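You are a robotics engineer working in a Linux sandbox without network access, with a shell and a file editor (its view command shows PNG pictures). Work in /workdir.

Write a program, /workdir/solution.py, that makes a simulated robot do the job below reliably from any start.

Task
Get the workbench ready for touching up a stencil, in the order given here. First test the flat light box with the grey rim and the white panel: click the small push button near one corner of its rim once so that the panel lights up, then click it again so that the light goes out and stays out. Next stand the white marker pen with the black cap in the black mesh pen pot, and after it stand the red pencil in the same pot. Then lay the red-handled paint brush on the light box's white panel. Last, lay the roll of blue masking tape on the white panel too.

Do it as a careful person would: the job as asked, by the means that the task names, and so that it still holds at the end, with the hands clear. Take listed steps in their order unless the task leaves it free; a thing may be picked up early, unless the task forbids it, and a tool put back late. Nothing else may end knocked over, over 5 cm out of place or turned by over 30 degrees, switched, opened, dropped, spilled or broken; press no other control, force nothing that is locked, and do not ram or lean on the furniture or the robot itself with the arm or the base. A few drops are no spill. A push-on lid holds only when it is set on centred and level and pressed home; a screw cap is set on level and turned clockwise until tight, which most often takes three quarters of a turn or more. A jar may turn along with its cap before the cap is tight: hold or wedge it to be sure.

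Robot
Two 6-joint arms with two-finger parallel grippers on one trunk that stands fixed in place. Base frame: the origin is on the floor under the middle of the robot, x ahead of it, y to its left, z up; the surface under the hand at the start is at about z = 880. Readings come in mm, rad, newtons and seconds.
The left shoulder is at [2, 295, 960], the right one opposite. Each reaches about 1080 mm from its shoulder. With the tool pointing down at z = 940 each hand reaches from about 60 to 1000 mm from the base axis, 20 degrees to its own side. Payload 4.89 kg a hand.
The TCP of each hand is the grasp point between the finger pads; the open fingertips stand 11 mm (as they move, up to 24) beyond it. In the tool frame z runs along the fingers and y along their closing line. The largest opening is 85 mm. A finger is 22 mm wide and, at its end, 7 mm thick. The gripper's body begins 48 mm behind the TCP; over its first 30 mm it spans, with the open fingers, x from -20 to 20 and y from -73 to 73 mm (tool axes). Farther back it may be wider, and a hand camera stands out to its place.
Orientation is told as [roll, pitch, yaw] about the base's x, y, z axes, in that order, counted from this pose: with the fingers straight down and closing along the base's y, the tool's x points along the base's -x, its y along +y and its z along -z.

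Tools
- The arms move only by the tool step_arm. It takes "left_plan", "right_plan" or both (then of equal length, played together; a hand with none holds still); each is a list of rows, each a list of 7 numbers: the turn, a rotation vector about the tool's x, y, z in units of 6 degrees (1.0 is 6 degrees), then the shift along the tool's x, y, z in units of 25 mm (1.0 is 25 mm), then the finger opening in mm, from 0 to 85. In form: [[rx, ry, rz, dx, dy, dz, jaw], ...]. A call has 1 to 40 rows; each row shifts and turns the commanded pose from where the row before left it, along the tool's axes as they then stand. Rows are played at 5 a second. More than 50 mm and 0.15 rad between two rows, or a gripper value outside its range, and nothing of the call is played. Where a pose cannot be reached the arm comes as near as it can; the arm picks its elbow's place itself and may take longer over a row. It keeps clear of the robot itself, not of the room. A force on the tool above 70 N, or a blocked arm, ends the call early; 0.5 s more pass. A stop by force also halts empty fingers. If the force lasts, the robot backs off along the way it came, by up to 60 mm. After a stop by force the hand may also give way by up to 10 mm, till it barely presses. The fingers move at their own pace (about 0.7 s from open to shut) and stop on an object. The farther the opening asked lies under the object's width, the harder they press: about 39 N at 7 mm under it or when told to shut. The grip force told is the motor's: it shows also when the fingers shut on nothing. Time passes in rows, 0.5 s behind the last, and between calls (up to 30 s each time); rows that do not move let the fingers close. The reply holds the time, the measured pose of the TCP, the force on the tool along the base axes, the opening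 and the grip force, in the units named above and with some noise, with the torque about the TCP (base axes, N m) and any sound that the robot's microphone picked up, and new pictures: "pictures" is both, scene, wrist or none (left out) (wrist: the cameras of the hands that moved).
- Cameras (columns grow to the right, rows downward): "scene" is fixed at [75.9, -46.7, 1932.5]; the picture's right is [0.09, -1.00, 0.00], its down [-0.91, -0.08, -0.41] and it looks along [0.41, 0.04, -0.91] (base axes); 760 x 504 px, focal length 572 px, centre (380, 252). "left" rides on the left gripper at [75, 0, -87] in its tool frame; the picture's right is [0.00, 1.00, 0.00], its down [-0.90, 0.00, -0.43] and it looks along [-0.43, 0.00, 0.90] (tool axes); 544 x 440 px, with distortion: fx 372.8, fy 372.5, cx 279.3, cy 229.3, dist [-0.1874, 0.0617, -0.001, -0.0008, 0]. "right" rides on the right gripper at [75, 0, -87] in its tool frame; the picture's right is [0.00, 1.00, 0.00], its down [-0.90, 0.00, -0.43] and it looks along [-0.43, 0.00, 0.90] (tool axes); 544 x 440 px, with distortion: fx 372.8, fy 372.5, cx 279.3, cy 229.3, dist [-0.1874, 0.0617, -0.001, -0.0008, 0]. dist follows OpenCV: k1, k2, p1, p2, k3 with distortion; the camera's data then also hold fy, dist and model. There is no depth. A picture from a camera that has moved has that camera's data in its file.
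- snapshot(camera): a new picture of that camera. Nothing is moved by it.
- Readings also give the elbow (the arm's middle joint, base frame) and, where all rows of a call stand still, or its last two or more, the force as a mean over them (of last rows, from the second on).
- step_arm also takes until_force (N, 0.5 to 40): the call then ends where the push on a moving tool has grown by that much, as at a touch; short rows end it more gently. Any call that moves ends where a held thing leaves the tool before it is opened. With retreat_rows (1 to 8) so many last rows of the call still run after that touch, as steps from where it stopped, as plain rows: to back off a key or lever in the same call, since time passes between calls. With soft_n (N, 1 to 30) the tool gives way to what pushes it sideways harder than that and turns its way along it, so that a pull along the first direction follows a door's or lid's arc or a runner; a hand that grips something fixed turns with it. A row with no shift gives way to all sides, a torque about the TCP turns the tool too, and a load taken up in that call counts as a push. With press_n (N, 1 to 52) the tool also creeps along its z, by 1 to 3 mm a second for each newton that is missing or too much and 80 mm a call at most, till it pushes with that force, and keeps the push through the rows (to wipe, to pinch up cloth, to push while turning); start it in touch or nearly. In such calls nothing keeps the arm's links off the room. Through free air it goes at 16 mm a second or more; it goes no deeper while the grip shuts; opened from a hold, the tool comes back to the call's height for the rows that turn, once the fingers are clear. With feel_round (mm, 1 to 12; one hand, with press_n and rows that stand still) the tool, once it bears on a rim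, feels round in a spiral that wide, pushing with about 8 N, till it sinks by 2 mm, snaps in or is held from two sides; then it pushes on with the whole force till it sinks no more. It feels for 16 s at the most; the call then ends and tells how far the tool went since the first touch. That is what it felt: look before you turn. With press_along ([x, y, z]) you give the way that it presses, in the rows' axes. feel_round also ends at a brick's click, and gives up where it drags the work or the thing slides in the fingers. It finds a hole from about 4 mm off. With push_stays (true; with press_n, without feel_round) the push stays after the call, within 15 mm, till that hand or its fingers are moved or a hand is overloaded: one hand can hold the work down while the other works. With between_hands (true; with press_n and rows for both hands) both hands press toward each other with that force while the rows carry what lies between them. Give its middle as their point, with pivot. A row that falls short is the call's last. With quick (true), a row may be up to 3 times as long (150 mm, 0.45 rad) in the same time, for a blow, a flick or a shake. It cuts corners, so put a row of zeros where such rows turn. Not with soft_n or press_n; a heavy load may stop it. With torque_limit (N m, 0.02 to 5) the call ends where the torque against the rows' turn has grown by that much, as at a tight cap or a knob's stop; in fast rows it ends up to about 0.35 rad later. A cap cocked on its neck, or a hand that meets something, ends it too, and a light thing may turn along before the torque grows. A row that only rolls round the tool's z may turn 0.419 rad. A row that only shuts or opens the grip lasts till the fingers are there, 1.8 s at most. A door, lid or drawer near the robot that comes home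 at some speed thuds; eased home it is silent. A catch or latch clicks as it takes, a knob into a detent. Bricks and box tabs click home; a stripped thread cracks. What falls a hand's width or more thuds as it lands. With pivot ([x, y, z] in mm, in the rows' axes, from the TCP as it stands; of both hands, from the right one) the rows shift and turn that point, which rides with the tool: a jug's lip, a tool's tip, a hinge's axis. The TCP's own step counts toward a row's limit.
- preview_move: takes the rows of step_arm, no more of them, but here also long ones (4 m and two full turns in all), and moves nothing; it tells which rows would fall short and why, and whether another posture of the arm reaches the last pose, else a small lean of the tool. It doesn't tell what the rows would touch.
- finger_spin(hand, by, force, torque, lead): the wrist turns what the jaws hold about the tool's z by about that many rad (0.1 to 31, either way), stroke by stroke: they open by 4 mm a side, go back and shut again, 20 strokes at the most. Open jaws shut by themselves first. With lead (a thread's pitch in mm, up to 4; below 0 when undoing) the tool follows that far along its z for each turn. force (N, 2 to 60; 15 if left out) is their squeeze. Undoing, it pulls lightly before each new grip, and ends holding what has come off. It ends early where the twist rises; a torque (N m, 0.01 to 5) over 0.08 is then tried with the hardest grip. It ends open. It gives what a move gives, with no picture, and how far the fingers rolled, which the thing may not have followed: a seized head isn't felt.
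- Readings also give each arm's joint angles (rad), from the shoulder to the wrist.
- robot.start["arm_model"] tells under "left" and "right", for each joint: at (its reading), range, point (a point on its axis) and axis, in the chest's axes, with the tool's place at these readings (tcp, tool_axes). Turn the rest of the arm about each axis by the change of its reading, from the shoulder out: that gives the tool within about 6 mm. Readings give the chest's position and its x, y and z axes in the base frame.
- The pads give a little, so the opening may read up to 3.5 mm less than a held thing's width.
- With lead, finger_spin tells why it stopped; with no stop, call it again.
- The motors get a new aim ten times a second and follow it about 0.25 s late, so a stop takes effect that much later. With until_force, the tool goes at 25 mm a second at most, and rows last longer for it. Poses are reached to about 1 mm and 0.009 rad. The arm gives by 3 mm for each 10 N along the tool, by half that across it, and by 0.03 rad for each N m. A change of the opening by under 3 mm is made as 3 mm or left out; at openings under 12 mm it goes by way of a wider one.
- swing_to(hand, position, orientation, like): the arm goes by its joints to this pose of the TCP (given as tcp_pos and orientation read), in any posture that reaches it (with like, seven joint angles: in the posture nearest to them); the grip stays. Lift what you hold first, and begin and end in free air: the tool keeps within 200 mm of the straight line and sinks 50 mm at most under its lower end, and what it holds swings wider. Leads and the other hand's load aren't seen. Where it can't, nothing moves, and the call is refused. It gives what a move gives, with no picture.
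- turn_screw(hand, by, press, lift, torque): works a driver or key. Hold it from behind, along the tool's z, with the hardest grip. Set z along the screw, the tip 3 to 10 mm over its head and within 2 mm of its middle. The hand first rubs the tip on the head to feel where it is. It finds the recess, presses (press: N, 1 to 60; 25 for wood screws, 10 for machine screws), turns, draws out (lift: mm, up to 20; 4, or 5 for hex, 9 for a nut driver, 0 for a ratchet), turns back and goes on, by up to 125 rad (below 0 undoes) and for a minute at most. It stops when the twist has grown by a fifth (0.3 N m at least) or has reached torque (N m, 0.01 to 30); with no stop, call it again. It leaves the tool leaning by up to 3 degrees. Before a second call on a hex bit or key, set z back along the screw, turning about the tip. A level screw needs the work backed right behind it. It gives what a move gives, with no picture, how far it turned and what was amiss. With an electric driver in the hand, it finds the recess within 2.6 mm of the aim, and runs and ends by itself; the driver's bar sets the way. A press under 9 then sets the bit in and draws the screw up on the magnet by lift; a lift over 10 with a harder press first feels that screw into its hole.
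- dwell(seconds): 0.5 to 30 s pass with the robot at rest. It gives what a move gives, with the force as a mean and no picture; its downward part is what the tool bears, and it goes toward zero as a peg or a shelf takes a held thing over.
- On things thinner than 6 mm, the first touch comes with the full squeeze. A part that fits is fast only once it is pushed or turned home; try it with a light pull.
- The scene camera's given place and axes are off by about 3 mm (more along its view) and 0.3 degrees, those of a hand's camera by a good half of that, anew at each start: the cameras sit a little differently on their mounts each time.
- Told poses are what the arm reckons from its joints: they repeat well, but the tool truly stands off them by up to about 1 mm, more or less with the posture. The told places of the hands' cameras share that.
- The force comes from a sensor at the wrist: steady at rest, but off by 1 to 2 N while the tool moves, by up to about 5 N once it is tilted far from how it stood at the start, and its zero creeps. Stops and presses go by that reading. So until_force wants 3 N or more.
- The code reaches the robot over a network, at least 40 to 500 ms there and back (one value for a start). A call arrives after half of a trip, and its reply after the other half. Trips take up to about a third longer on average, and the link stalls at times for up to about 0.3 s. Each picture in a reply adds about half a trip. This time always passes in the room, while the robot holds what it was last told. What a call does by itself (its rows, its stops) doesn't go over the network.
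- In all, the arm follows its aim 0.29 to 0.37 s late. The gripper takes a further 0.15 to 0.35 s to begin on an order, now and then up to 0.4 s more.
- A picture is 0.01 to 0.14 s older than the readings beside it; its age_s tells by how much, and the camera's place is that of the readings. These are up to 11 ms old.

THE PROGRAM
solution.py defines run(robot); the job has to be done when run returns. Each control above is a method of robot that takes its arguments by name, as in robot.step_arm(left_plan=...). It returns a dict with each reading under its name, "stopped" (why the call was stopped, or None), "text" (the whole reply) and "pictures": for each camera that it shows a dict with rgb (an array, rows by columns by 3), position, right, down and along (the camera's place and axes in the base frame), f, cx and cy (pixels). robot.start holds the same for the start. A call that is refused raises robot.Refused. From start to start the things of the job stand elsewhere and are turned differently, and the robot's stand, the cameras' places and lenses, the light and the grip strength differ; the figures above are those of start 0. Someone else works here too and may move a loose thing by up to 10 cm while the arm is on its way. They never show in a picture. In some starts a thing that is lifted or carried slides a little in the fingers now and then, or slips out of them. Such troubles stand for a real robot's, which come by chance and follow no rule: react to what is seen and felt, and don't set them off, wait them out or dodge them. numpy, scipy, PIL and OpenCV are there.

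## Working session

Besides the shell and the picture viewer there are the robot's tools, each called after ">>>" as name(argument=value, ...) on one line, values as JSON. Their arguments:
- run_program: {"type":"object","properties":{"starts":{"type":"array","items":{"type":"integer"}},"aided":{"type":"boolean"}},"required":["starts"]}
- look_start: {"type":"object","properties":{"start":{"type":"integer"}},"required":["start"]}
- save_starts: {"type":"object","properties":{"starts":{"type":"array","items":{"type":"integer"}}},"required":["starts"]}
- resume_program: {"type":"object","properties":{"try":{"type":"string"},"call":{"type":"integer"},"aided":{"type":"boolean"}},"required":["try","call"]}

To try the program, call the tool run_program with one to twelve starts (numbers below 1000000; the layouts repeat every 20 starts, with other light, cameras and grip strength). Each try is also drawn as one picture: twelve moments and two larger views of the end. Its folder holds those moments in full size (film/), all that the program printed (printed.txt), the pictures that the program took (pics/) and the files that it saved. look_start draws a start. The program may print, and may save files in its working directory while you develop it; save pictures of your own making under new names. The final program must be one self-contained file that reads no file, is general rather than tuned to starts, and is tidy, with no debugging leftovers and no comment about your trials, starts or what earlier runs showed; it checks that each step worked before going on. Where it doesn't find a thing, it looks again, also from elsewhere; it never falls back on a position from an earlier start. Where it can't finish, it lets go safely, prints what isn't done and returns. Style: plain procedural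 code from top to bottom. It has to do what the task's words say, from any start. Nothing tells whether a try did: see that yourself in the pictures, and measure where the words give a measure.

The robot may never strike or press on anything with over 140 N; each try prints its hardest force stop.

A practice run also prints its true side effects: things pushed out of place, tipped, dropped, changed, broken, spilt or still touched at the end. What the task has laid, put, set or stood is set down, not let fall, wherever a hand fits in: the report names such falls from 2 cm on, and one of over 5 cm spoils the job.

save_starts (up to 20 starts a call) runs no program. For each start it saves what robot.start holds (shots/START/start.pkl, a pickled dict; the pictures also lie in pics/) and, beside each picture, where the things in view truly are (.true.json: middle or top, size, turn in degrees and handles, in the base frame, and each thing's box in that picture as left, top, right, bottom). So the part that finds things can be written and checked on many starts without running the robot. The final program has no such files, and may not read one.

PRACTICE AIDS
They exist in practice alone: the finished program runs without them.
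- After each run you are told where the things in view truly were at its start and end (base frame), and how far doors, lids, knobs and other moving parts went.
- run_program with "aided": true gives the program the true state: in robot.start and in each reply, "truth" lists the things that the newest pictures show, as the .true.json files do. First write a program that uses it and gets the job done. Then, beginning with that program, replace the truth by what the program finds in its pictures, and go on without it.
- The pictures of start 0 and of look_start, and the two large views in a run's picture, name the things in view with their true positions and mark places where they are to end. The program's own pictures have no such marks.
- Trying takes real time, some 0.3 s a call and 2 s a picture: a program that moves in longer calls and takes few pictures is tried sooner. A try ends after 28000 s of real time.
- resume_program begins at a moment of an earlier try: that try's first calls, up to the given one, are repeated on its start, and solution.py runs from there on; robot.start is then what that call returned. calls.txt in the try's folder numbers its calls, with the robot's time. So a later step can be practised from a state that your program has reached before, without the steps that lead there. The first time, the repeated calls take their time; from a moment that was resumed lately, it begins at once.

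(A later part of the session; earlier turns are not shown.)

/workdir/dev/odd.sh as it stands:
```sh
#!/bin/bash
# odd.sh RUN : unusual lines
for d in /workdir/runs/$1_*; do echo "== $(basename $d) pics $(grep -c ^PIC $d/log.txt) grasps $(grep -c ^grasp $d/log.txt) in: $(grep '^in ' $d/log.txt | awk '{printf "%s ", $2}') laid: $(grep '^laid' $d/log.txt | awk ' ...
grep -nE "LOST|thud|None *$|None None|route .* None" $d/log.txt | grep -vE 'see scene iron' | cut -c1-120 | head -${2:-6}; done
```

```bash
cd /workdir; ls runs | tail -15; dev/odd.sh 023 | head -80
```

```text
022_start111
022_start112
022_start113
022_start114
022_start115
023_start114
023_start116
023_start117
023_start118
023_start119
023_start120
023_start121
023_start122
023_start123
023_start124
== 023_start114 pics 35 grasps 9 in: -1.7 -2.5  laid: -0.2 1.6  glow: 1.67 2.49 1.69 
== 023_start116 pics 44 grasps 14 in: 0.6 -5.0  laid: -0.7 -1.6  glow: 1.75 2.58 1.76 
130:LOST pencil
134:    see any pencil standing (0.0, 1.0) None 
161:LOST pencil
179:LOST pencil
== 023_start117 pics 45 grasps 12 in: -3.3 -4.7  laid: 0.1 11.1  glow: 1.66 2.66 1.67 
16:    see right iron  None None 
20:    see right iron  None None 
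150:LOST pencil
154:    see any pencil standing (0.01, 1.0) None 
236:LOST brush
== 023_start118 pics 35 grasps 9 in: -4.1 -0.6  laid: -0.0 3.2  glow: 1.7 2.74 1.71 
== 023_start119 pics 35 grasps 9 in: 2.8 -3.9  laid: -0.2 -1.7  glow: 1.71 2.29 1.72 
== 023_start120 pics 48 grasps 17 in: -5.8 -3.8  laid: -0.2 -1.2  glow: 1.73 2.56 1.74 
131:LOST pencil
135:    see any pencil standing (0.0, 1.0) None 
161:LOST pencil
176:    see right pencil low (0.16, 0.84) None 
252:LOST brush
== 023_start121 pics 37 grasps 10 in: -6.1 -6.4  laid: -0.2 -1.7  glow: 1.9 3.04 1.89 
== 023_start122 pics 35 grasps 9 in: -2.0 -3.1  laid: 0.2 -2.1  glow: 1.67 2.57 1.68 
== 023_start123 pics 36 grasps 9 in: 1.6 -2.9  laid: -0.4 3.5  glow: 1.67 2.69 1.71 
8:    see scene pot  (0.55, 1.0) None 
165:    see any marker standing (0.25, 1.0) None 
197:    see any marker standing (0.27, 1.0) None 
212:    see any marker standing (0.27, 1.0) None 
== 023_start124 pics 38 grasps 11 in: 0.3 -2.2  laid: -0.7 1.3  glow: 1.73 2.53 1.71 
119:    see right pencil low (0.23, 0.53) None 
```

```bash
cd /workdir; cat dev/a_motion.py
```

```text
"""Gets the workbench ready: tests the light box, stands the marker and the pencil in
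the pen pot, and lays the brush and the masking tape on the light box's panel."""
from functools import lru_cache

import cv2
import numpy as np
from scipy.spatial.distance import cdist
from scipy.spatial.transform import Rotation

STEPS = {"light": "test the light box",
         "marker": "stand the marker in the pot",
         "pencil": "stand the pencil in the pot",
         "brush": "lay the brush on the panel",
         "tape": "lay the tape on the panel"}

# All lengths are in mm, in the base frame unless said otherwise.
UP = np.array([0.0, 0.0, 1.0])
DOWN = np.diag([-1.0, 1.0, -1.0])
SIDE = {"left": 1, "right": -1}
JOINT_LOW = np.array([-2.9, -1.55, 0.2, -1.05, 0.4, -2.95])
JOINT_HIGH = np.array([2.9, 1.85, 2.72, 4.6, 2.74, 2.95])
UPPER_ARM, FOREARM, WRIST_SIDE, WRIST_LINK, HAND_LENGTH = 425.0, 392.0, 134.0, 100.0, 242.0
# A hand's camera in the tool frame, and the way in which it looks past the fingers.
CAMERA, CAMERA_RAY = np.array([75.0, 0.0, -87.0]), np.array([-0.31, 0.0, 0.95])

BENCH = 880.0
SHELF_UNDERSIDE = BENCH + 510
WORK_AREA = (np.array([150.0, -520.0]), np.array([850.0, 480.0]))
# Rectangles in the light box's own axes: half sizes, and how far their middles lie along its x.
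BOX = (np.array([160.0, 210.0]), 0.0)
PANEL = (np.array([126.0, 185.0]), -9.0)
BENCH_TOP = (np.array([310.0, 700.0]), -95.0)
BOX_TOP = BENCH + 22
BUTTON = np.array([140.0, 165.0, 2.0])
POT_RADIUS, POT_FLOOR, POT_RIM = 40.0, BENCH + 6, BENCH + 98
TAPE_OUTER, TAPE_CORE, TAPE_INNER, TAPE_WIDTH = 56.0, 41.0, 38.0, 25.0
# Length, width and height of the long things as they lie.
SIZE = {"marker": (132.0, 17.0, 17.0), "pencil": (172.0, 7.6, 7.6), "brush": (220.0, 51.0, 17.0)}
PENS = ("marker", "pencil")
# How far a thing is lifted straight up before it is carried; the roll may have to shed the iron's cord.
LIFT = {"marker": 30.0, "pencil": 30.0, "brush": 30.0, "tape": 150.0}
THINGS = ("box", "iron", "pot", "marker", "pencil", "brush", "tape")

WOOD = np.array([182.0, 155.0, 127.0])
RED, BLUE, DARK, BLACK, PALE, TEAL, BRIGHT = range(7)
# For each thing: the colour at its middle, the height of that middle, the search's
# step and angles, and the least contrast along its outline that counts as found.
SEARCH = {"box": (None, 22.0, 14.0, range(-40, 41, 5), 0.5),
          "button": (DARK, 24.0, 3.0, [0], 0.55),
          "iron": (None, 18.0, 12.0, range(0, 360, 10), 0.44),
          "pot": (None, 0.0, 4.0, [0], 0.56),
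          "tape": (None, 18.0, 5.0, [0], 0.5),
          "marker": (PALE, 8.5, 5.0, range(0, 360, 6), 0.62),
          "pencil": (RED, 3.8, 3.0, range(0, 360, 3), 0.57),
          "brush": (RED, 8.5, 7.0, range(0, 360, 6), 0.5)}
WALLS = {"box": 18.0, "pot": 96.0, "tape": TAPE_WIDTH}

# The robot, its last reply, the jaws' orders, what each hand holds and how far the job is.
state = {}
# The things as last seen, each as (middle, unit direction).
seen = {}


# ---------------------------------------------------------------- geometry

def unit(v):
    return np.asarray(v, float) / np.linalg.norm(v)


def heading(angle):
    return np.array([np.cos(angle), np.sin(angle), 0.0])


def turn(vector):
    return cv2.Rodrigues(np.array(vector, float))[0]


def flat_axes(direction):
    """Axes of a lying thing: along it, across it, up."""
    along = heading(np.arctan2(direction[1], direction[0]))
    return np.column_stack([along, np.cross(UP, along), UP])


def tool_axes(camera_side, fingers):
    """Tool axes with z along `fingers` and x as near to `camera_side` as can be."""
    z = unit(fingers)
    y = unit(np.cross(z, camera_side))
    return np.column_stack([np.cross(y, z), y, z])


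def leaning(azimuth, tilt):
    """Tool axes with the fingers leaning toward `azimuth` and the camera on the other side."""
    return turn(azimuth * UP) @ turn([0, -tilt, 0]) @ DOWN


def angle_between(a, b):
    return np.arccos(np.clip((np.trace(a.T @ b) - 1) / 2, -1, 1))


def within(points, rectangle, margin=0.0):
    """Which points lie in a rectangle that goes with the light box, grown by `margin`."""
    (middle, direction), (half, shift) = seen["box"], rectangle
    return (np.abs(((points - middle) @ flat_axes(direction))[..., :2] - [shift, 0]) < half + margin).all(axis=-1)


def ground(points):
    return np.where(within(points, BOX), BOX_TOP, BENCH) if "box" in seen else BENCH


def grid(low, high, step):
    """Level points from low to high, as rows by columns by 3."""
    xs, ys = np.arange(low[0], high[0], step), np.arange(low[1], high[1], step)
    return np.stack(np.meshgrid(xs, ys, [0.0]), axis=-1)[:, :, 0]


def fingertip(opening):
    """How far the fingertips stand beyond the TCP."""
    return float(np.interp(opening, [20, 30, 45, 60, 85], [23.9, 23.4, 21.6, 18.7, 10.8]))


def chain(a, b, radius, count):
    """Spheres (x, y, z, radius) in a row from a to b."""
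    return np.column_stack([np.linspace(a, b, count), np.full(count, float(radius))])


def placed(spheres, p, R):
    return np.column_stack([spheres[:, :3] @ R.T + p, spheres[:, 3]])


# ---------------------------------------------------------------- the arm's shape

def solve_arm(hand, p, R):
    """Joint angles and the links as spheres (inner links, wrist), or None if out of reach."""
    side = SIDE[hand]
    base = np.array([60.0, 420.0 * side, 960.0])
    z = R[:, 2]
    wrist3 = p - HAND_LENGTH * z
    reach = wrist3 - base
    radius = np.hypot(reach[0], reach[1])
    if radius < WRIST_SIDE + 40:
        return None
    pan = np.arctan2(reach[1], reach[0]) + side * np.arcsin(WRIST_SIDE / radius)
    ahead, inward = heading(pan), -side * heading(pan + np.pi / 2)
    link = unit(np.cross(z, -side * inward))
    wrist2 = wrist3 - WRIST_LINK * link
    out, high = (wrist2 - base) @ ahead, wrist2[2] - base[2]
    cosine = (out ** 2 + high ** 2 - UPPER_ARM ** 2 - FOREARM ** 2) / (2 * UPPER_ARM * FOREARM)
    if abs(cosine) > 1:
        return None
    bend = np.arccos(cosine)
    lift = np.arctan2(out, high) - np.arctan2(FOREARM * np.sin(bend), UPPER_ARM + FOREARM * cosine)
    joints = np.array([-side * pan, lift, bend,
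                       lift + bend + np.pi / 2 - np.arctan2(link @ ahead, link[2]),
                       np.arccos(np.clip(z @ inward, -1, 1)),
                       side * np.arctan2(np.cross(link, R[:, 0]) @ z, -link @ R[:, 0])])
    elbow = base + UPPER_ARM * (np.sin(lift) * ahead + np.cos(lift) * UP)
    wrist1 = wrist2 - WRIST_SIDE * inward
    inner = np.vstack([chain(base, base + 165 * inward, 62, 4),
                       chain(base + 138 * inward, elbow + 138 * inward, 50, 9),
                       chain(elbow - 10 * inward, elbow + 160 * inward, 62, 4),
                       chain(elbow, wrist1, 42, 10)])
    wrist = np.vstack([chain(wrist1 - 25 * inward, wrist2, 44, 5),
                       chain(wrist2 - 25 * link, wrist3, 44, 4),
                       chain(wrist3 - 25 * z, wrist3 + 95 * z, 44, 4)])
    return joints, inner, wrist


@lru_cache
def gripper_shape(opening):
    """The gripper as spheres in the tool frame: (finger pads, the rest with the camera)."""
    half, tip = opening / 2, fingertip(opening)
    pads, rest = [], [chain([0, -20, -70], [0, 20, -70], 23, 3), chain([0, 0, -108], [0, 0, -140], 40, 2),
                      chain([75, 0, -97], [80, 0, -105], 22, 2), chain([40, 0, -125], [65, 0, -115], 12, 3)]
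    for s in (-1, 1):
        knuckle, hinge = [s * (half + 27), tip - 52], [s * (53 + 0.14 * opening), -64 - 0.25 * opening]
        for x in (-7, 7):
            pads.append(chain([x, s * (half + 4), tip - 4], [x, s * (half + 4), tip - 36], 4.5, 5))
            rest.append(chain([x, s * (half + 10), tip - 40], [x, *knuckle], 8, 3))
            rest.append(chain([x, *knuckle], [x, *hinge], 8, 5))
            rest.append(chain([1.6 * x, s * (half + 8), tip - 50], [1.6 * x, s * 14, -70], 9, 3))
        rest.append(chain([0, *hinge], [0, s * 30, -86], 13, 3))
    return np.vstack(pads), np.vstack(rest)


def hand_pose(hand):
    now = state["now"]
    R = Rotation.from_euler("xyz", now[hand + "_orientation"]).as_matrix() @ DOWN
    return np.array(now[hand + "_tcp_pos"], float), R


def other(hand):
    return "left" if hand == "right" else "right"


def whole_arm(hand):
    """All spheres of an arm as it stands."""
    p, R = hand_pose(hand)
    arm = solve_arm(hand, p, R)
    gripper = placed(np.vstack(gripper_shape(round(state["now"][hand + "_opening"]))), p, R)
    return np.vstack([gripper, *arm[1:]]) if arm else gripper


# ---------------------------------------------------------------- clearance

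def ring(middle, axis, radius, thickness):
    first = unit(np.cross([0.0, 1.0, 0.01], axis))
    angles = np.radians(np.arange(0, 360, 12))[:, None]
    points = middle + radius * (np.cos(angles) * first + np.sin(angles) * np.cross(axis, first))
    return np.column_stack([points, np.full(len(points), thickness)])


def body(name, middle, direction):
    """A small thing as spheres."""
    if name == "tape":
        return ring(middle, direction, TAPE_OUTER - 11, TAPE_WIDTH / 2)
    length, width, height = SIZE[name]
    if name in PENS:
        half = direction * (length - width) / 2
        return chain(middle - half, middle + half, width / 2, 18)
    strips = [chain([a, side, 0], [b, side, 0], height / 2, 8)
              for a, b, sides in ((-104, -8, (-6, 6)), (8, 102, (-17, 0, 17))) for side in sides]
    return placed(np.vstack(strips), middle, flat_axes(direction))


def surroundings(hand, opening, skip=(), loaded=False):
    """What a hand has to keep clear of, and its own shape.

    Large things are upright prisms with round corners: x, y, direction, half sizes, corner radius, foot, top.
    """
    shapes = {"box": (*BOX[0], 0, 0, BOX_TOP), "pot": (0, 0, POT_RADIUS, 0, POT_RIM),
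              "iron": (125, 33, 30, 0, BENCH + 165)}
    # The shelf reaches out over the light box's middle and the wall is just behind the box.
    # Until the box is found, the arms keep low over the far half of the bench.
    box_x = seen["box"][0][0] if "box" in seen else np.mean(WORK_AREA, axis=0)[0]
    prisms = [[box_x + 475, 0, 1, 0, 500, 2000, 0, SHELF_UNDERSIDE, 3000],
              [box_x + 705, 0, 1, 0, 500, 2000, 0, 0, 3000]]
    spheres = [np.array([[0.0, 0.0, 0.0, 0.0]])]
    for name, (middle, direction) in seen.items():
        if name == "pot":
            spheres.append(ring(np.array([*middle[:2], POT_RIM - 3]), UP, POT_RADIUS - 1, 3.0))
        if name in shapes and name not in skip:
            prisms.append([*middle[:2], *direction[:2], *shapes[name]])
        elif name not in skip:
            doubt = 12.0 if name in state["standing"] and "pot" not in skip else 0.0
            spheres.append(body(name, middle, direction) + [0, 0, 0, doubt])
    pads, rest = gripper_shape(round(opening))
    if loaded:
        rest = np.vstack([rest, state["held"][hand]["shape"]])
    return {"hand": hand, "prisms": np.array(prisms, float), "spheres": np.vstack(spheres),
            "far arm": whole_arm(other(hand)), "pads": pads, "rest": rest}


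def gap_to(spheres, prisms):
    x, y, c, s, half_a, half_b, corner, foot, top = prisms.T
    dx, dy, z = spheres[:, :1] - x, spheres[:, 1:2] - y, spheres[:, 2:3]
    a, b = np.abs(dx * c + dy * s) - half_a, np.abs(dy * c - dx * s) - half_b
    aside = np.hypot(np.maximum(a, 0), np.maximum(b, 0)) + np.minimum(np.maximum(a, b), 0) - corner
    above = np.maximum(foot - z, z - top)
    gap = np.hypot(np.maximum(aside, 0), np.maximum(above, 0)) + np.minimum(np.maximum(aside, above), 0)
    return (gap - spheres[:, 3:]).min()


def gap_between(a, b):
    return (cdist(a[:, :3], b[:, :3]) - a[:, 3:] - b[:, 3]).min()


def gaps(room, poses):
    """Yields the least gap to the room and the robot at each pose; -inf where it is out of reach."""
    last = None
    for p, R in poses:
        arm = solve_arm(room["hand"], p, R)
        if (arm is None or (arm[0] < JOINT_LOW).any() or (arm[0] > JOINT_HIGH).any()
                or last is not None and np.abs(arm[0] - last).max() > 1.0):
            yield -np.inf
            return
        last, inner, wrist = arm
        rest = placed(room["rest"], p, R)
        outer = np.vstack([rest, wrist])
        whole = np.vstack([placed(room["pads"], p, R), outer, inner])
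        yield min(gap_to(whole, room["prisms"]), gap_between(whole, room["spheres"]),
                  (outer[:, 2] - outer[:, 3]).min() - BENCH, gap_between(whole, room["far arm"]) - 20,
                  gap_between(rest, inner) - 10, gap_between(wrist, inner[:13]) - 10)


def clearance(room, poses):
    return min(gaps(room, poses))


# ---------------------------------------------------------------- moving

def lean_and_spin(hand, p, R):
    """The tool's lean from upright and its spin, counted the way the last joint can turn."""
    axis = np.cross(-UP, R[:, 2])
    lean = axis * np.arctan2(np.linalg.norm(axis), -R[2, 2]) / max(np.linalg.norm(axis), 1e-9)
    upright = turn(-lean) @ R @ DOWN
    spin = np.arctan2(upright[1, 0], upright[0, 0])
    arm = solve_arm(hand, p, R)
    if arm:
        spin += 2 * np.pi * np.round((SIDE[hand] * (arm[0][5] - arm[0][0]) - spin) / (2 * np.pi))
    return lean, spin


def line(hand, start, goal, step=35.0):
    """Poses from start (left out) to goal, at most `step` apart."""
    (p0, _), (p1, _) = start, goal
    (lean0, spin0), (lean1, spin1) = lean_and_spin(hand, *start), lean_and_spin(hand, *goal)
    angle = np.linalg.norm(lean1 - lean0) + abs(spin1 - spin0)
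    count = int(np.ceil(max(np.linalg.norm(p1 - p0) / step, angle / 0.13, 1)))
    return [(p0 + t * (p1 - p0), turn(lean0 + t * (lean1 - lean0)) @ turn((spin0 + t * (spin1 - spin0)) * UP) @ DOWN)
            for t in np.arange(1, count + 1) / count]


def play(hand, poses, **options):
    """Plays the poses; returns why the robot stopped early, or None."""
    p, R = hand_pose(hand)
    rows = []
    for next_p, next_R in poses:
        rotation = Rotation.from_matrix(R.T @ next_R).as_rotvec(degrees=True) / 6
        rows.append([*rotation.tolist(), *(R.T @ (next_p - p) / 25).tolist(), float(state["jaw"][hand])])
        p, R = next_p, next_R
    for first in range(0, len(rows), 40):
        state["now"] = state["robot"].step_arm(**{hand + "_plan": rows[first:first + 40]}, **options)
        trace(hand, poses[min(first + 40, len(poses)) - 1])  # DEV
        if state["now"]["stopped"]:
            return state["now"]["stopped"]
    return None


def move(hand, p, R, step=35.0, **options):
    return play(hand, line(hand, hand_pose(hand), (p, R), step), **options)


def shift(hand, by, step=35.0, **options):
    p, R = hand_pose(hand)
    return move(hand, p + by, R, step, **options)


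def set_jaw(hand, opening):
    state["jaw"][hand] = opening
    play(hand, [hand_pose(hand)] * 5)


def force_at_rest(hand):
    play(hand, [hand_pose(hand)] * 4)
    return np.array(state["now"][hand + "_wrist_force"])


def is_at(hand, p, R, distance, angle):
    at, axes = hand_pose(hand)
    return np.linalg.norm(at - p) < distance and angle_between(axes, R) < angle


def spin_needed(hand, p, R):
    return abs(lean_and_spin(hand, p, R)[1] - lean_and_spin(hand, *hand_pose(hand))[1])


def ways(hand, start, goal):
    """Lists of stops from start to goal, the short and low ones first."""
    (p0, R0), (p1, R1) = start, goal
    between = line(hand, start, goal)
    halfway = between[(len(between) - 1) // 2][1]
    found = [[]]
    for height in {max(p0[2], p1[2]), *(min(p0[2], p1[2]) + np.array([0, 45, 90, 140, 200, 280]))}:
        over0, over1 = ((np.array([*p[:2], max(p[2], height)]), R) for p, R in (start, goal))
        found += [[over0, over1], [over0], [over1]]
        for via in grid((260, -300), (600, 420), 80).reshape(-1, 3) + height * UP:
            found += [[over0, (via, halfway), over1], [(via, halfway), over1], [over0, (via, R0), (via, R1), over1]]

    def effort(stops):
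        points = np.array([p for p, _ in stops])
        return np.linalg.norm(np.diff(points, axis=0), axis=1).sum() + 2 * points[:, 2].max() + 10 * len(stops)

    return sorted(([start, *way, goal] for way in found), key=effort)


def route(room, start, goal, step):
    """The first way that keeps well clear, else the clearest: its poses, or None if each would touch."""
    hand = room["hand"]
    ends = [(pose[0], clearance(room, [pose])) for pose in (start, goal)]
    touching = min(2.0, ends[0][1] - 1.5)
    if ends[1][1] < touching or ends[1][1] == -np.inf:
        return None
    best, best_spare = None, -np.inf
    for stops in ways(hand, start, goal):
        if any(clearance(room, [stop]) < touching for stop in stops[1:-1]):
            continue
        poses = [pose for a, b in zip(stops, stops[1:]) for pose in line(hand, a, b, step)]
        spare = np.inf
        for (p, _), gap in zip(poses, gaps(room, poses)):
            wanted = min(22.0, *(end_gap - 3 + 0.1 * np.linalg.norm(p - end) for end, end_gap in ends))
            spare = min(spare, gap - wanted) if gap >= touching and gap > -np.inf else -np.inf
            if spare <= best_spare:
                break
        else:
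            best, best_spare = poses, spare + 2
            if spare >= 0:
                break
    log("   route", hand, best and len(best), round(best_spare, 1), [round(e[1]) if e[1] > -999 else None for e in ends], best and round(max(p[2] for p, _ in best)))  # DEV
    return best


def travel(hand, p, R, skip=()):
    """Goes to a pose by a clear way; tells whether the hand got there."""
    loaded = state["held"][hand] is not None
    opening = state["now"][hand + "_opening"]
    room = surroundings(hand, opening if loaded else max(opening, state["jaw"][hand]), skip, loaded)
    poses = route(room, hand_pose(hand), (p, R), 25.0 if loaded else 35.0)
    if not poses or play(hand, poses):
        return False
    if 2 < np.linalg.norm(hand_pose(hand)[0] - p) < 20 and move(hand, p, R):
        return False
    return is_at(hand, p, R, 6, 0.06)


def park(hand):
    """Takes a hand off to its own side, out of the scene camera's way."""
    for x, y, z in ((420.0, 345.0, 1130.0), (420.0, 345.0, 1200.0)):
        p = np.array([x, y * SIDE[hand], z])
        if is_at(hand, p, DOWN, 10, 0.1) or travel(hand, p, DOWN):
            return True
    return False
```

```bash
cd /workdir; cat dev/c_job.py
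```

```text
# ---------------------------------------------------------------- looking

def snapshot(camera):
    reply = state["robot"].snapshot(camera=camera)
    keep(camera, reply)  # DEV
    return with_colours(camera, reply["pictures"][camera])


def note(name, fit, rough=False):
    """Keeps a thing's pose; a rough one only if the thing has moved. Pens in the pot go with the pot."""
    if name in seen:
        moved = (fit[0] - seen[name][0]) * [1, 1, 0]
        if rough and np.linalg.norm(moved) < 16 and (name == "tape" or abs(fit[1] @ seen[name][1]) > 0.995):
            return
        for pen in state["standing"] if name == "pot" else ():
            seen[pen] = (seen[pen][0] + moved, seen[pen][1])
    seen[name] = fit


def lying():
    """The things that are neither in the pot nor in a hand."""
    busy = state["standing"] | {held["name"] for held in state["held"].values() if held}
    return [name for name in THINGS if name not in busy]


def see_in_pot(view, name):
    """Tells whether a view shows this pen standing in the pot, and notes how it leans."""
    pot = find(view, "pot", seen["pot"][0], 130)
    fit = pot and find_standing(view, name, pot[0])
    report("any", name, fit, "standing")  # DEV
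    if fit:
        note("pot", pot, rough=True)
        seen[name] = (fit[0] + seen["pot"][0] - pot[0], fit[1])
        state["standing"].add(name)
    return fit is not None


def survey(view):
    """Notes what a picture of the scene camera shows; gives the names of those things."""
    found = []
    for name in lying():
        fit = find(view, name)
        report("scene", name, fit)  # DEV
        if fit and all(np.linalg.norm(fit[0] - place) > 25 for place in state["ruled out"].get(name, ())):
            note(name, fit, rough=True)
            found.append(name)
    return found + [name for name in PENS if name in state["standing"] and see_in_pot(view, name)]


def look(hand, name, near, reach):
    """Looks for a thing with a hand's camera, and places its neighbours better; tells whether it shows."""
    view = snapshot(hand)
    fit = find(view, name, near, reach)
    report(hand, name, fit)  # DEV
    if fit:
        note(name, fit, rough=name in ("box", "iron"))
        for neighbour in lying():
            if neighbour in seen and neighbour not in (name, "box", "iron"):
                closer = find(view, neighbour, seen[neighbour][0], 20)
                if closer and np.linalg.norm((closer[0] - seen[neighbour][0])[:2]) < 15:
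                    report(hand, neighbour, closer)  # DEV
                    note(neighbour, closer)
    return fit is not None


def aim_camera(hand, target, distance, tilts, tried=(), across=None):
    """Takes an empty hand to where its camera sees `target`, from another side than the rays in `tried`.

    With `across`, it looks partly along that direction. Gives the ray, or None.
    """
    state["jaw"][hand] = 85
    room, options = surroundings(hand, 85), []
    for rank, tilt in enumerate(np.radians(tilts)):
        for azimuth in np.radians(np.arange(0, 360, 15)):
            R = leaning(azimuth, tilt)
            ray = R @ CAMERA_RAY
            p = target - R @ CAMERA - distance * ray
            side_on = 0.55 if across is None else abs(ray @ across)
            if side_on > 0.3 and all(ray @ old < 0.97 for old in tried) and (gap := clearance(room, [(p, R)])) > 15:
                merit = min(gap, 50) + 60 * min(side_on, 0.55) - 8 * rank - 5 * spin_needed(hand, p, R)
                options.append((merit, p, R, ray))
    for _, p, R, ray in sorted(options, key=lambda option: -option[0])[:3]:
        if travel(hand, p, R):
            return ray
    return None


def look_from_above(name, spot):
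    """Brings the nearer hand, or else the other, over a spot and looks there for a thing."""
    for hand in sorted(SIDE, key=lambda hand: -SIDE[hand] * (spot[1] - 60)):
        if park(other(hand)) and aim_camera(hand, spot, 480 if name == "box" else 330, (0, -15, 20, 35)) is not None:
            return look(hand, name, spot, 260)
    return False


def clear_view():
    for hand in SIDE:
        park(hand)
    return snapshot("scene")


def locate(name):
    """Finds a thing with the scene camera, or else by going over the bench with the hands' cameras."""
    if name in survey(clear_view()):
        return True
    spots = [seen.pop(name)[0]] if name in seen else []
    spots += [np.array([x, y, BENCH]) for x in (330.0, 600.0) for y in (-60.0, -330.0, 220.0)]
    if any(look_from_above(name, spot) for spot in spots):
        return True
    state["ruled out"].pop(name, None)
    return name in survey(clear_view())


def stands_in_pot(name):
    """Looks for a pen in the pot, with the scene camera and then with the hands' cameras from several sides."""
    if see_in_pot(clear_view(), name):
        return True
    tried = []
    for hand in (*SIDE, *SIDE):
        park(other(hand))
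        ray = aim_camera(hand, np.array([*seen["pot"][0][:2], POT_RIM - 20]), 300, (10, 25, 0), tried)
        if ray is not None:
            tried.append(ray)
            if see_in_pot(snapshot(hand), name):
                return True
    state["standing"].discard(name)
    seen.pop(name, None)
    return False


# ---------------------------------------------------------------- the light

def button_place():
    return seen["box"][0] + flat_axes(seen["box"][1]) @ BUTTON


def choose_press():
    """A hand, tool axes and the fingertip's point in the tool frame for pressing the button, or None."""
    button, options = button_place(), []
    for hand in SIDE:
        room = surroundings(hand, 0, ["box"])
        for tilt in np.radians([0, 12, 24]):
            for azimuth in np.radians([0, 30, 60]):
                R, tip = leaning(azimuth, tilt), np.array([9.0 * np.sign(tilt), 0, fingertip(0)])
                p = button - R @ tip
                if clearance(room, [(p + [15, side, 80], R) for side in (-15, 15)]) > -15:
                    options.append((min(clearance(room, [(p, R)]), 10) - 20 * tilt - 3 * azimuth, hand, R, tip))
    return max(options, key=lambda option: option[0])[1:] if options else None


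def sight_button(hand, R, tip):
    """Goes over the button and places the box by it: the view from there, or None."""
    state["jaw"][hand] = 0
    for _ in range(3):
        expected = button_place()
        if not travel(hand, expected - R @ tip + 70 * UP, R):
            return None
        view = snapshot(hand)
        fit = find(view, "button", expected, 45)
        report(hand, "button", fit)  # DEV
        if not fit:
            return None
        seen["box"] = (seen["box"][0] + (fit[0] - expected) * [1, 1, 0], seen["box"][1])
        if np.linalg.norm((fit[0] - expected)[:2]) < 12:
            return view
    return None


def glow(view):
    """How much brighter the panel is than what lies round it; the camera's exposure cancels out."""
    points = grid(button_place()[:2] - 140, button_place()[:2] + 50, 4.0).reshape(-1, 3) + BOX_TOP * UP
    levels = colour_at(view, BRIGHT, points)
    panel, around = levels[within(points, PANEL, -8)], levels[within(points, PANEL, 60) & ~within(points, PANEL, 8)]
    return np.nanmedian(panel) / np.nanmedian(around)


def click(hand, R, tip, force):
    """Presses the button with up to this force and lets it go; tells whether a click was heard."""
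    touch = button_place() - R @ tip
    if move(hand, touch + 8 * UP, R, step=5, until_force=6):
        heard = False
    else:
        move(hand, touch - (4 + 0.35 * force) * UP, R, step=1 + force / 40, until_force=force)
        heard = "click" in state["now"]["text"]
    move(hand, touch + 70 * UP, R, step=12)
    return heard


def test_light():
    """Clicks the light on and off again, judging each click by the panel's glow."""
    force, threshold, was_lit = 6.0, None, False
    for _ in range(4):
        plan = locate("box") and choose_press()
        view = plan and sight_button(*plan)
        for _ in range(6):
            if not view:
                break
            threshold = threshold or 1.12 * glow(view)
            lit = glow(view) > threshold
            log("glow", round(float(glow(view)), 2), lit)  # DEV
            if was_lit and not lit:
                return True
            was_lit = lit
            heard = click(*plan, force)
            view = sight_button(*plan)
            if view and not heard and lit == (glow(view) > threshold):
                force = min(2 * force, 40.0)
    return False


# ---------------------------------------------------------------- picking up

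def grasps(name):
    """Yields ways to take a thing: (cost, TCP, tool axes, width at the grip)."""
    middle, direction = seen[name]
    if name == "tape":
        for angle in np.radians(np.arange(0, 360, 15)):
            along = unit(np.cross(direction, heading(angle)))
            out = np.cross(along, direction)
            p = middle + out * (TAPE_OUTER + TAPE_INNER) / 2 + direction * (TAPE_WIDTH / 2 - 20 + fingertip(20))
            # Whatever props up the roll's high side must not get between the fingers.
            for camera_side in (along, -along):
                yield 70 * out[2], p, tool_axes(camera_side, -direction), TAPE_OUTER - TAPE_INNER
    elif name == "brush":
        for cost, place, width in ((0, 32, 51), (6, -42, 25), (8, -70, 29)):
            for flip, camera_side in ((0, direction), (2, -direction)):
                p = middle + place * direction
                p[2] = ground(p) + 1.5 + fingertip(width)
                yield cost + flip, p, tool_axes(camera_side, -UP), width
    else:
        # A pen is taken near its top end, with the fingers leaning toward the end that will be its foot.
        length, width, _ = SIZE[name]
        for flip, foot in zip((5, 0) if name == "marker" else (0, 2), (direction, -direction)):
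            for tilt in (10, 20, 25, 30, 35, 40):
                for deeper in (0, 6):
                    R = leaning(np.arctan2(-foot[1], -foot[0]), -np.radians(tilt))
                    corner = middle - foot * (length / 2 - deeper - (22 if name == "marker" else 30))
                    corner[2] = ground(corner) + 1
                    yield flip + abs(tilt - 30) / 5 + deeper / 3, corner - R @ [-11, 0, fingertip(width)], R, width


def choose_grasp(name):
    """The best way to take a thing: (hand, TCP, tool axes, width, opening), or None."""
    options = []
    for hand in SIDE:
        here, axes = hand_pose(hand)
        for extra, tight in ((20, 0), (12, 7)):
            for cost, p, R, width in grasps(name):
                room = surroundings(hand, width + extra, [name] + ["box"] * int(ground(p) > BENCH))
                approach = [(p - back * R[:, 2], R) for back in (0, 20, 50, 100)]
                gap = clearance(room, [*approach, (p + LIFT[name] * UP, R)])
                cost += tight + 3 * (hand == ("right" if name == "tape" else "left")) + 2 * angle_between(axes, R)
                cost += 3 * (np.linalg.norm(here - p) > 160)
                cost += 10 * sum(np.linalg.norm(p - old) < 25 and old_hand == hand for old_hand, old in state["missed"])
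                if gap > 1:
                    options.append((min(gap, 14) - cost, hand, p, R, width, width + extra))
            if options and max(option[0] for option in options) > 0:
                break
    return max(options, key=lambda option: option[0])[1:] if options else None


def hold(hand, name, middle, direction):
    """Keeps how a thing sits in a hand, in the tool frame."""
    p, R = hand_pose(hand)
    state["held"][hand] = {**(state["held"][hand] or {"from": (p, R), "width": state["now"][hand + "_opening"]}),
                           "name": name, "middle": R.T @ (middle - p), "direction": R.T @ direction,
                           "shape": placed(body(name, middle, direction), -R.T @ p, R.T)}


def holding(hand):
    """Tells whether the hand still has its thing, and forgets one that it has lost."""
    if state["held"][hand] and state["now"]["stopped"]:
        play(hand, [hand_pose(hand)] * 4)
    if state["held"][hand] and state["now"][hand + "_opening"] < 0.3 * state["held"][hand]["width"]:
        log("LOST", state["held"][hand]["name"])  # DEV
        state["held"][hand] = None
    return state["held"][hand] is not None


def let_go(hand, back=70.0):
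    """Opens the fingers and draws the hand back along them."""
    set_jaw(hand, min(85.0, state["now"][hand + "_opening"] + 22))
    state["held"][hand] = None
    shift(hand, -back * hand_pose(hand)[1][:, 2], step=15)


def put_back(hand):
    """Sets a held thing down where it was taken, or else right where the hand is."""
    p, R = state["held"][hand]["from"]
    travel(hand, p + 35 * UP, R)
    if holding(hand):
        shift(hand, (BENCH + 5 - hand_pose(hand)[0][2]) * UP, step=3, until_force=6)
        let_go(hand)


def lift_free(hand, unloaded):
    """Lifts the held thing straight up, and higher while something drags at it; sets it down if it stays caught."""
    p, R = hand_pose(hand)
    least = LIFT[state["held"][hand]["name"]]
    for height in least + np.array([0, 0, 20, 40, 60, 60]):
        stopped = move(hand, p + height * UP, R, step=3)
        drag = np.linalg.norm(force_at_rest(hand) - unloaded)
        log("drag", state["held"][hand]["name"], height, round(drag, 1))  # DEV
        if not holding(hand):
            return False
        if not stopped and drag < 3:
            return True
    put_back(hand)
    return False


def close_in(hand, name, p, R, width):
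    """Goes from above a thing down to it and lifts it, unless it has moved meanwhile."""
    middle, direction = seen[name]
    unloaded = force_at_rest(hand)
    if move(hand, p - 8 * R[:, 2], R, step=5, until_force=6):
        return False
    fit = find(snapshot(hand), name, middle, 30)
    report(hand, name, fit, "low")  # DEV
    if not fit or (np.abs(R.T @ (fit[0] - middle)) > [10, 6, 10]).any() or abs(fit[1] @ direction) < 0.99:
        return False
    move(hand, p, R, step=2, until_force=4)
    if name == "pencil":
        shift(hand, -5 * UP, step=0.8, until_force=3)
        shift(hand, 0.6 * UP)
    order = state["jaw"][hand]
    set_jaw(hand, 0)
    if not 0.6 * width < state["now"][hand + "_opening"] < width + 5:
        set_jaw(hand, order)
        return False
    if name in SIZE:
        # The closing fingers have lined the thing up with themselves.
        side = R[:, 1]
        middle, direction = middle - side * (side @ (middle - p)), unit(direction - side * (side @ direction))
    hold(hand, name, middle, direction)
    return lift_free(hand, unloaded)


def draw_clear(name):
    """Draws a long thing away from what hems it in, with the shut fingertips pressed lightly on its top."""
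    middle, direction = seen[name]
    across, options = flat_axes(direction)[:, 1], []
    for hand in SIDE:
        room = surroundings(hand, 0, [name])
        for away in (across, -across):
            freed = body(name, middle + 45 * away, direction)
            space = min(gap_to(freed, room["prisms"]), gap_between(freed, room["spheres"]), 30)
            for place in (20, -30, 50):
                p = middle + place * direction + 5 * away + (SIZE[name][2] / 2 + fingertip(0)) * UP
                for R in (tool_axes(direction, -UP), tool_axes(-direction, -UP)):
                    gap = clearance(room, [(p + 25 * UP, R), (p + 45 * away, R), (p + 60 * UP, R)])
                    if gap > 2 and within(freed[:, :3], BENCH_TOP, -20).all():
                        merit = space + min(gap, 10) - 0.05 * abs(place) - spin_needed(hand, p, R)
                        options.append((merit, hand, p, R, away))
    if options:
        _, hand, p, R, away = max(options, key=lambda option: option[0])
        log("draw", name, hand, p.round(), away.round(2))  # DEV
        state["jaw"][hand] = 0
        if park(other(hand)) and travel(hand, p + 60 * UP, R):
            if move(hand, p - 6 * UP, R, step=2, until_force=3):
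                shift(hand, 45 * away, step=3, press_n=4)
            shift(hand, 60 * UP, step=10)


def pick(name):
    """Takes up a thing that has been located: the hand that holds it, or None."""
    sighted = None
    for _ in range(7):
        plan = choose_grasp(name)
        if not plan:
            if sighted and name in SIZE:
                draw_clear(name)
            if sighted or not look_from_above(name, seen[name][0]):
                return None
            sighted = "from above"
            continue
        hand, p, R, width, opening = plan
        log("grasp", name, hand, p.round(1), R[:, 2].round(2), R[:, 0].round(2), opening)  # DEV
        above = p - 100 * R[:, 2]
        state["jaw"][hand] = opening
        if sighted == hand and is_at(hand, above, R, 15, 0.15):
            if not move(hand, above, R, step=8) and close_in(hand, name, p, R, width):
                del seen[name]
                spy(hand, "lifted")  # DEV
                return hand
            state["missed"].append((hand, p))
            move(hand, above, R, step=15)
        elif not (park(other(hand)) and travel(hand, above, R)):
            state["missed"].append((hand, p))
            return None
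        if not look(hand, name, seen[name][0], 130):
            state["ruled out"].setdefault(name, []).append(seen[name][0])
            return None
        sighted = hand
    return None


# ---------------------------------------------------------------- standing a pen in the pot

def hover_height():
    """How far above its place in the pot a pen has to be to pass over all that is there."""
    return 150.0 if state["standing"] else 125.0


def choose_release(hand, blocked):
    """The pose in which the held pen stands in the pot, leaning a little away from the hand, or None."""
    held = state["held"][hand]
    length, width, _ = SIZE[held["name"]]
    down = held["direction"] * np.sign(held["direction"] @ held["middle"])
    foot = held["middle"] + down * length / 2
    floor = np.array([*seen["pot"][0][:2], POT_FLOOR])
    full, empty = surroundings(hand, width, ["pot"], loaded=True), surroundings(hand, width + 22, ["pot"])
    offsets = [np.zeros(3)] + [radius * heading(angle) for radius in ((9, 17) if state["standing"] else (6,))
                               for angle in np.radians(np.arange(0, 360, 45))]
    options = []
    for azimuth in np.radians(np.arange(0, 360, 15)):
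        R = leaning(azimuth, np.arctan2(down[0], down[2]) - np.radians(12))
        if clearance(empty, [(floor - R @ foot + hover_height() * UP, R)]) < 5:
            continue
        for offset in offsets:
            p = floor + offset - R @ foot
            gap = min(clearance(full, [(p + rise * UP, R) for rise in (14, 45, 75, 95, hover_height())]),
                      clearance(empty, [(p - back * R[:, 2], R) for back in (0, 35, 70)]) + 4)
            cost = 3 * spin_needed(hand, p, R) + 0.01 * np.linalg.norm(p - hand_pose(hand)[0])
            cost += 0.1 * np.linalg.norm(offset) + 8 * sum(np.linalg.norm(p - old) < 10 for old in blocked)
            if gap > 0:
                options.append((min(gap, 16) - cost, p, R, gap))
    log("release", max(options, key=lambda option: option[0])[1::2] if options else None)  # DEV
    return max(options, key=lambda option: option[0])[1:3] if options else None


def check_from_side(hand, tried):
    """Has the free hand's camera place the pot and the pen that hangs over it."""
    watcher, name = other(hand), state["held"][hand]["name"]
    for attempt in range(3):
        if attempt or not tried:
            target = np.array([*seen["pot"][0][:2], POT_RIM + 25])
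            ray = aim_camera(watcher, target, 390, (25, 10, 38), tried, across=hand_pose(hand)[1][:, 1])
            if ray is None:
                break
            tried.append(ray)
        view = snapshot(watcher)
        if not holding(hand):
            break
        pot, pen = find(view, "pot", seen["pot"][0], 130), None
        report(watcher, "pot", pot)  # DEV
        if pot:
            note("pot", pot)
            pen = find_held(view, hand)
            report(watcher, name, pen, "held")  # DEV
        if pen:
            hold(hand, name, *pen)
            return True
    return False


def stand(name, hand):
    """Lowers the held pen into the pot till it touches the floor, and lets it go there."""
    tried, blocked, checked = [], [], False
    for _ in range(8):
        plan = holding(hand) and choose_release(hand, blocked)
        if not plan:
            break
        p, R = plan
        over = p + hover_height() * UP
        if checked and is_at(hand, over, R, 30, 0.3):
            if not move(hand, over, R, step=8) and not move(hand, p + 30 * UP, R, step=5, until_force=4):
                move(hand, p - 45 * UP, R, step=1.5, until_force=3)
            if not holding(hand):
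                break
            pot = refine(snapshot(other(hand)), "pot", *seen["pot"], 2 * np.eye(3)[:2], [])
            log("in", round(hand_pose(hand)[0][2] - p[2], 1), (pot[0] - seen["pot"][0]).round(), np.round(pot[2:4], 2))  # DEV
            if hand_pose(hand)[0][2] < p[2] + 35 and pot[2] > 0.45:
                held = state["held"][hand]
                seen[name] = (p + R @ held["middle"], R @ held["direction"])
                state["standing"].add(name)
                let_go(hand)
                return stands_in_pot(name)
            blocked.append(p)
            move(hand, over, R, step=8)
        elif not travel(hand, over, R):
            blocked.append(p)
            if not (holding(hand) and park(other(hand))):
                break
            tried, checked = [], False
            continue
        checked = holding(hand) and check_from_side(hand, tried)
        if not checked:
            break
    return False


# ---------------------------------------------------------------- laying a thing on the panel

def on_panel(name):
    middle, direction = seen[name]
    return bool(within(body(name, middle, direction)[:, :3], PANEL, -5).all()) and middle[2] < BOX_TOP + 25


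def choose_spot(hand, blocked):
    """The pose in which the held thing lies flat on a free part of the panel, or None."""
    held = state["held"][hand]
    centre, axes = seen["box"][0], flat_axes(seen["box"][1])
    # The brush goes to the right front, which leaves the left for the tape.
    liked = np.array([20.0, 95.0, 0.0] if held["name"] == "tape" else [-55.0, -45.0, 0.0])
    room, options = surroundings(hand, state["now"][hand + "_opening"] + 22, ["box"], loaded=True), []
    for azimuth in np.radians(np.arange(0, 360, 30)):
        R = axes @ leaning(azimuth, 0.0)
        for place in [liked, *grid((-60, -100), (60, 101), 50).reshape(-1, 3)]:
            p = centre + axes @ place - R @ held["middle"]
            shape = placed(held["shape"], p, R)
            p[2] += BOX_TOP - (shape[:, 2] - shape[:, 3]).min()
            if within(shape[:, :3], PANEL, -24).all() and (gap := clearance(room, [(p, R), (p + 100 * UP, R)])) > 5:
                cost = 4 * spin_needed(hand, p, R) + 0.1 * np.linalg.norm(place - liked)
                cost += 20 * sum(np.linalg.norm(p - old) < 40 for old in blocked)
                options.append((min(gap, 20) - cost, p, R))
    return max(options, key=lambda option: option[0])[1:] if options else None


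def lay(name, hand):
    """Lowers the held thing till the panel bears it, lets it go and sees that it lies there."""
    blocked = []
    for _ in range(4):
        plan = holding(hand) and choose_spot(hand, blocked)
        if not plan:
            break
        p, R = plan
        blocked.append(p)
        if not travel(hand, p + 35 * UP, R):
            continue
        spy(hand, "over box")  # DEV
        touched = move(hand, p - 10 * UP, R, step=2, until_force=4)
        if holding(hand) and hand_pose(hand)[0][2] > p[2] + 5:
            # A thing that has swung in the fingers touches early, and is pressed level.
            touched = move(hand, p - 10 * UP, R, step=2, until_force=9)
        if not holding(hand):
            break
        log("laid at", round(hand_pose(hand)[0][2] - p[2], 1))  # DEV
        held = state["held"][hand]
        survey(snapshot("scene"))
        inside = within(placed(held["shape"], p, R)[:, :3], PANEL, -12).all()
        if touched and inside and hand_pose(hand)[0][2] < p[2] + 22:
            let_go(hand, back=100.0)
            return look(hand, name, p + R @ held["middle"], 60) and on_panel(name)
        move(hand, p + 35 * UP, R, step=8)
    return False


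# ---------------------------------------------------------------- the job

def bring(name):
    """Gets one thing to where it belongs, beginning anew if it is missed, moved or lost."""
    state["missed"], state["ruled out"] = [], {}
    for attempt in range(9):
        view = clear_view()
        # A pen that has slipped from the fingers may have dropped into the pot.
        if name in PENS and attempt and see_in_pot(view, name):
            return True
        found = name in survey(view)
        if name in PENS and "pot" not in seen and not locate("pot"):
            return False
        if not found and not locate(name):
            return name in PENS and stands_in_pot(name)
        hand = pick(name)
        if hand and (stand if name in PENS else lay)(name, hand):
            return True
        if hand and holding(hand):
            park(other(hand))
            put_back(hand)
    return False


def still_in_place(name, shown):
    if name in PENS:
        return name in shown or stands_in_pot(name)
    return (name in shown or locate(name)) and on_panel(name)


def run(robot):
    seen.clear()
    state.update({"robot": robot, "now": robot.start, "jaw": dict.fromkeys(SIDE, 85.0), "held": dict.fromkeys(SIDE),
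                  "tint": dict.fromkeys(["scene", *SIDE], np.ones(3)), "standing": set(), "missed": [],
                  "ruled out": {}})
    todo = dict(STEPS)
    try:
        box = find(with_colours("scene", robot.start["pictures"]["scene"]), "box")
        if box:
            note("box", box)
        # The arms have to know the tall things before they come down among them.
        for name in ("box", "iron", "pot"):
            if name not in seen:
                locate(name)
        for name in STEPS:
            log("STEP", name)  # DEV
            if not (test_light() if name == "light" else bring(name)):
                break
            del todo[name]
        if not todo:
            log("STEP final")  # DEV
            shown = survey(clear_view())
            for name in ("marker", "pencil", "brush", "tape"):
                if not still_in_place(name, shown) and not bring(name):
                    todo[name] = STEPS[name]
    except robot.Refused as refusal:
        print("The robot refused a call:", refusal)
    for hand in SIDE:
        if holding(hand):
            put_back(hand)
        park(hand)
    print("Not done: " + "; ".join(todo.values()) + "." if todo else "All steps are done.")
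```

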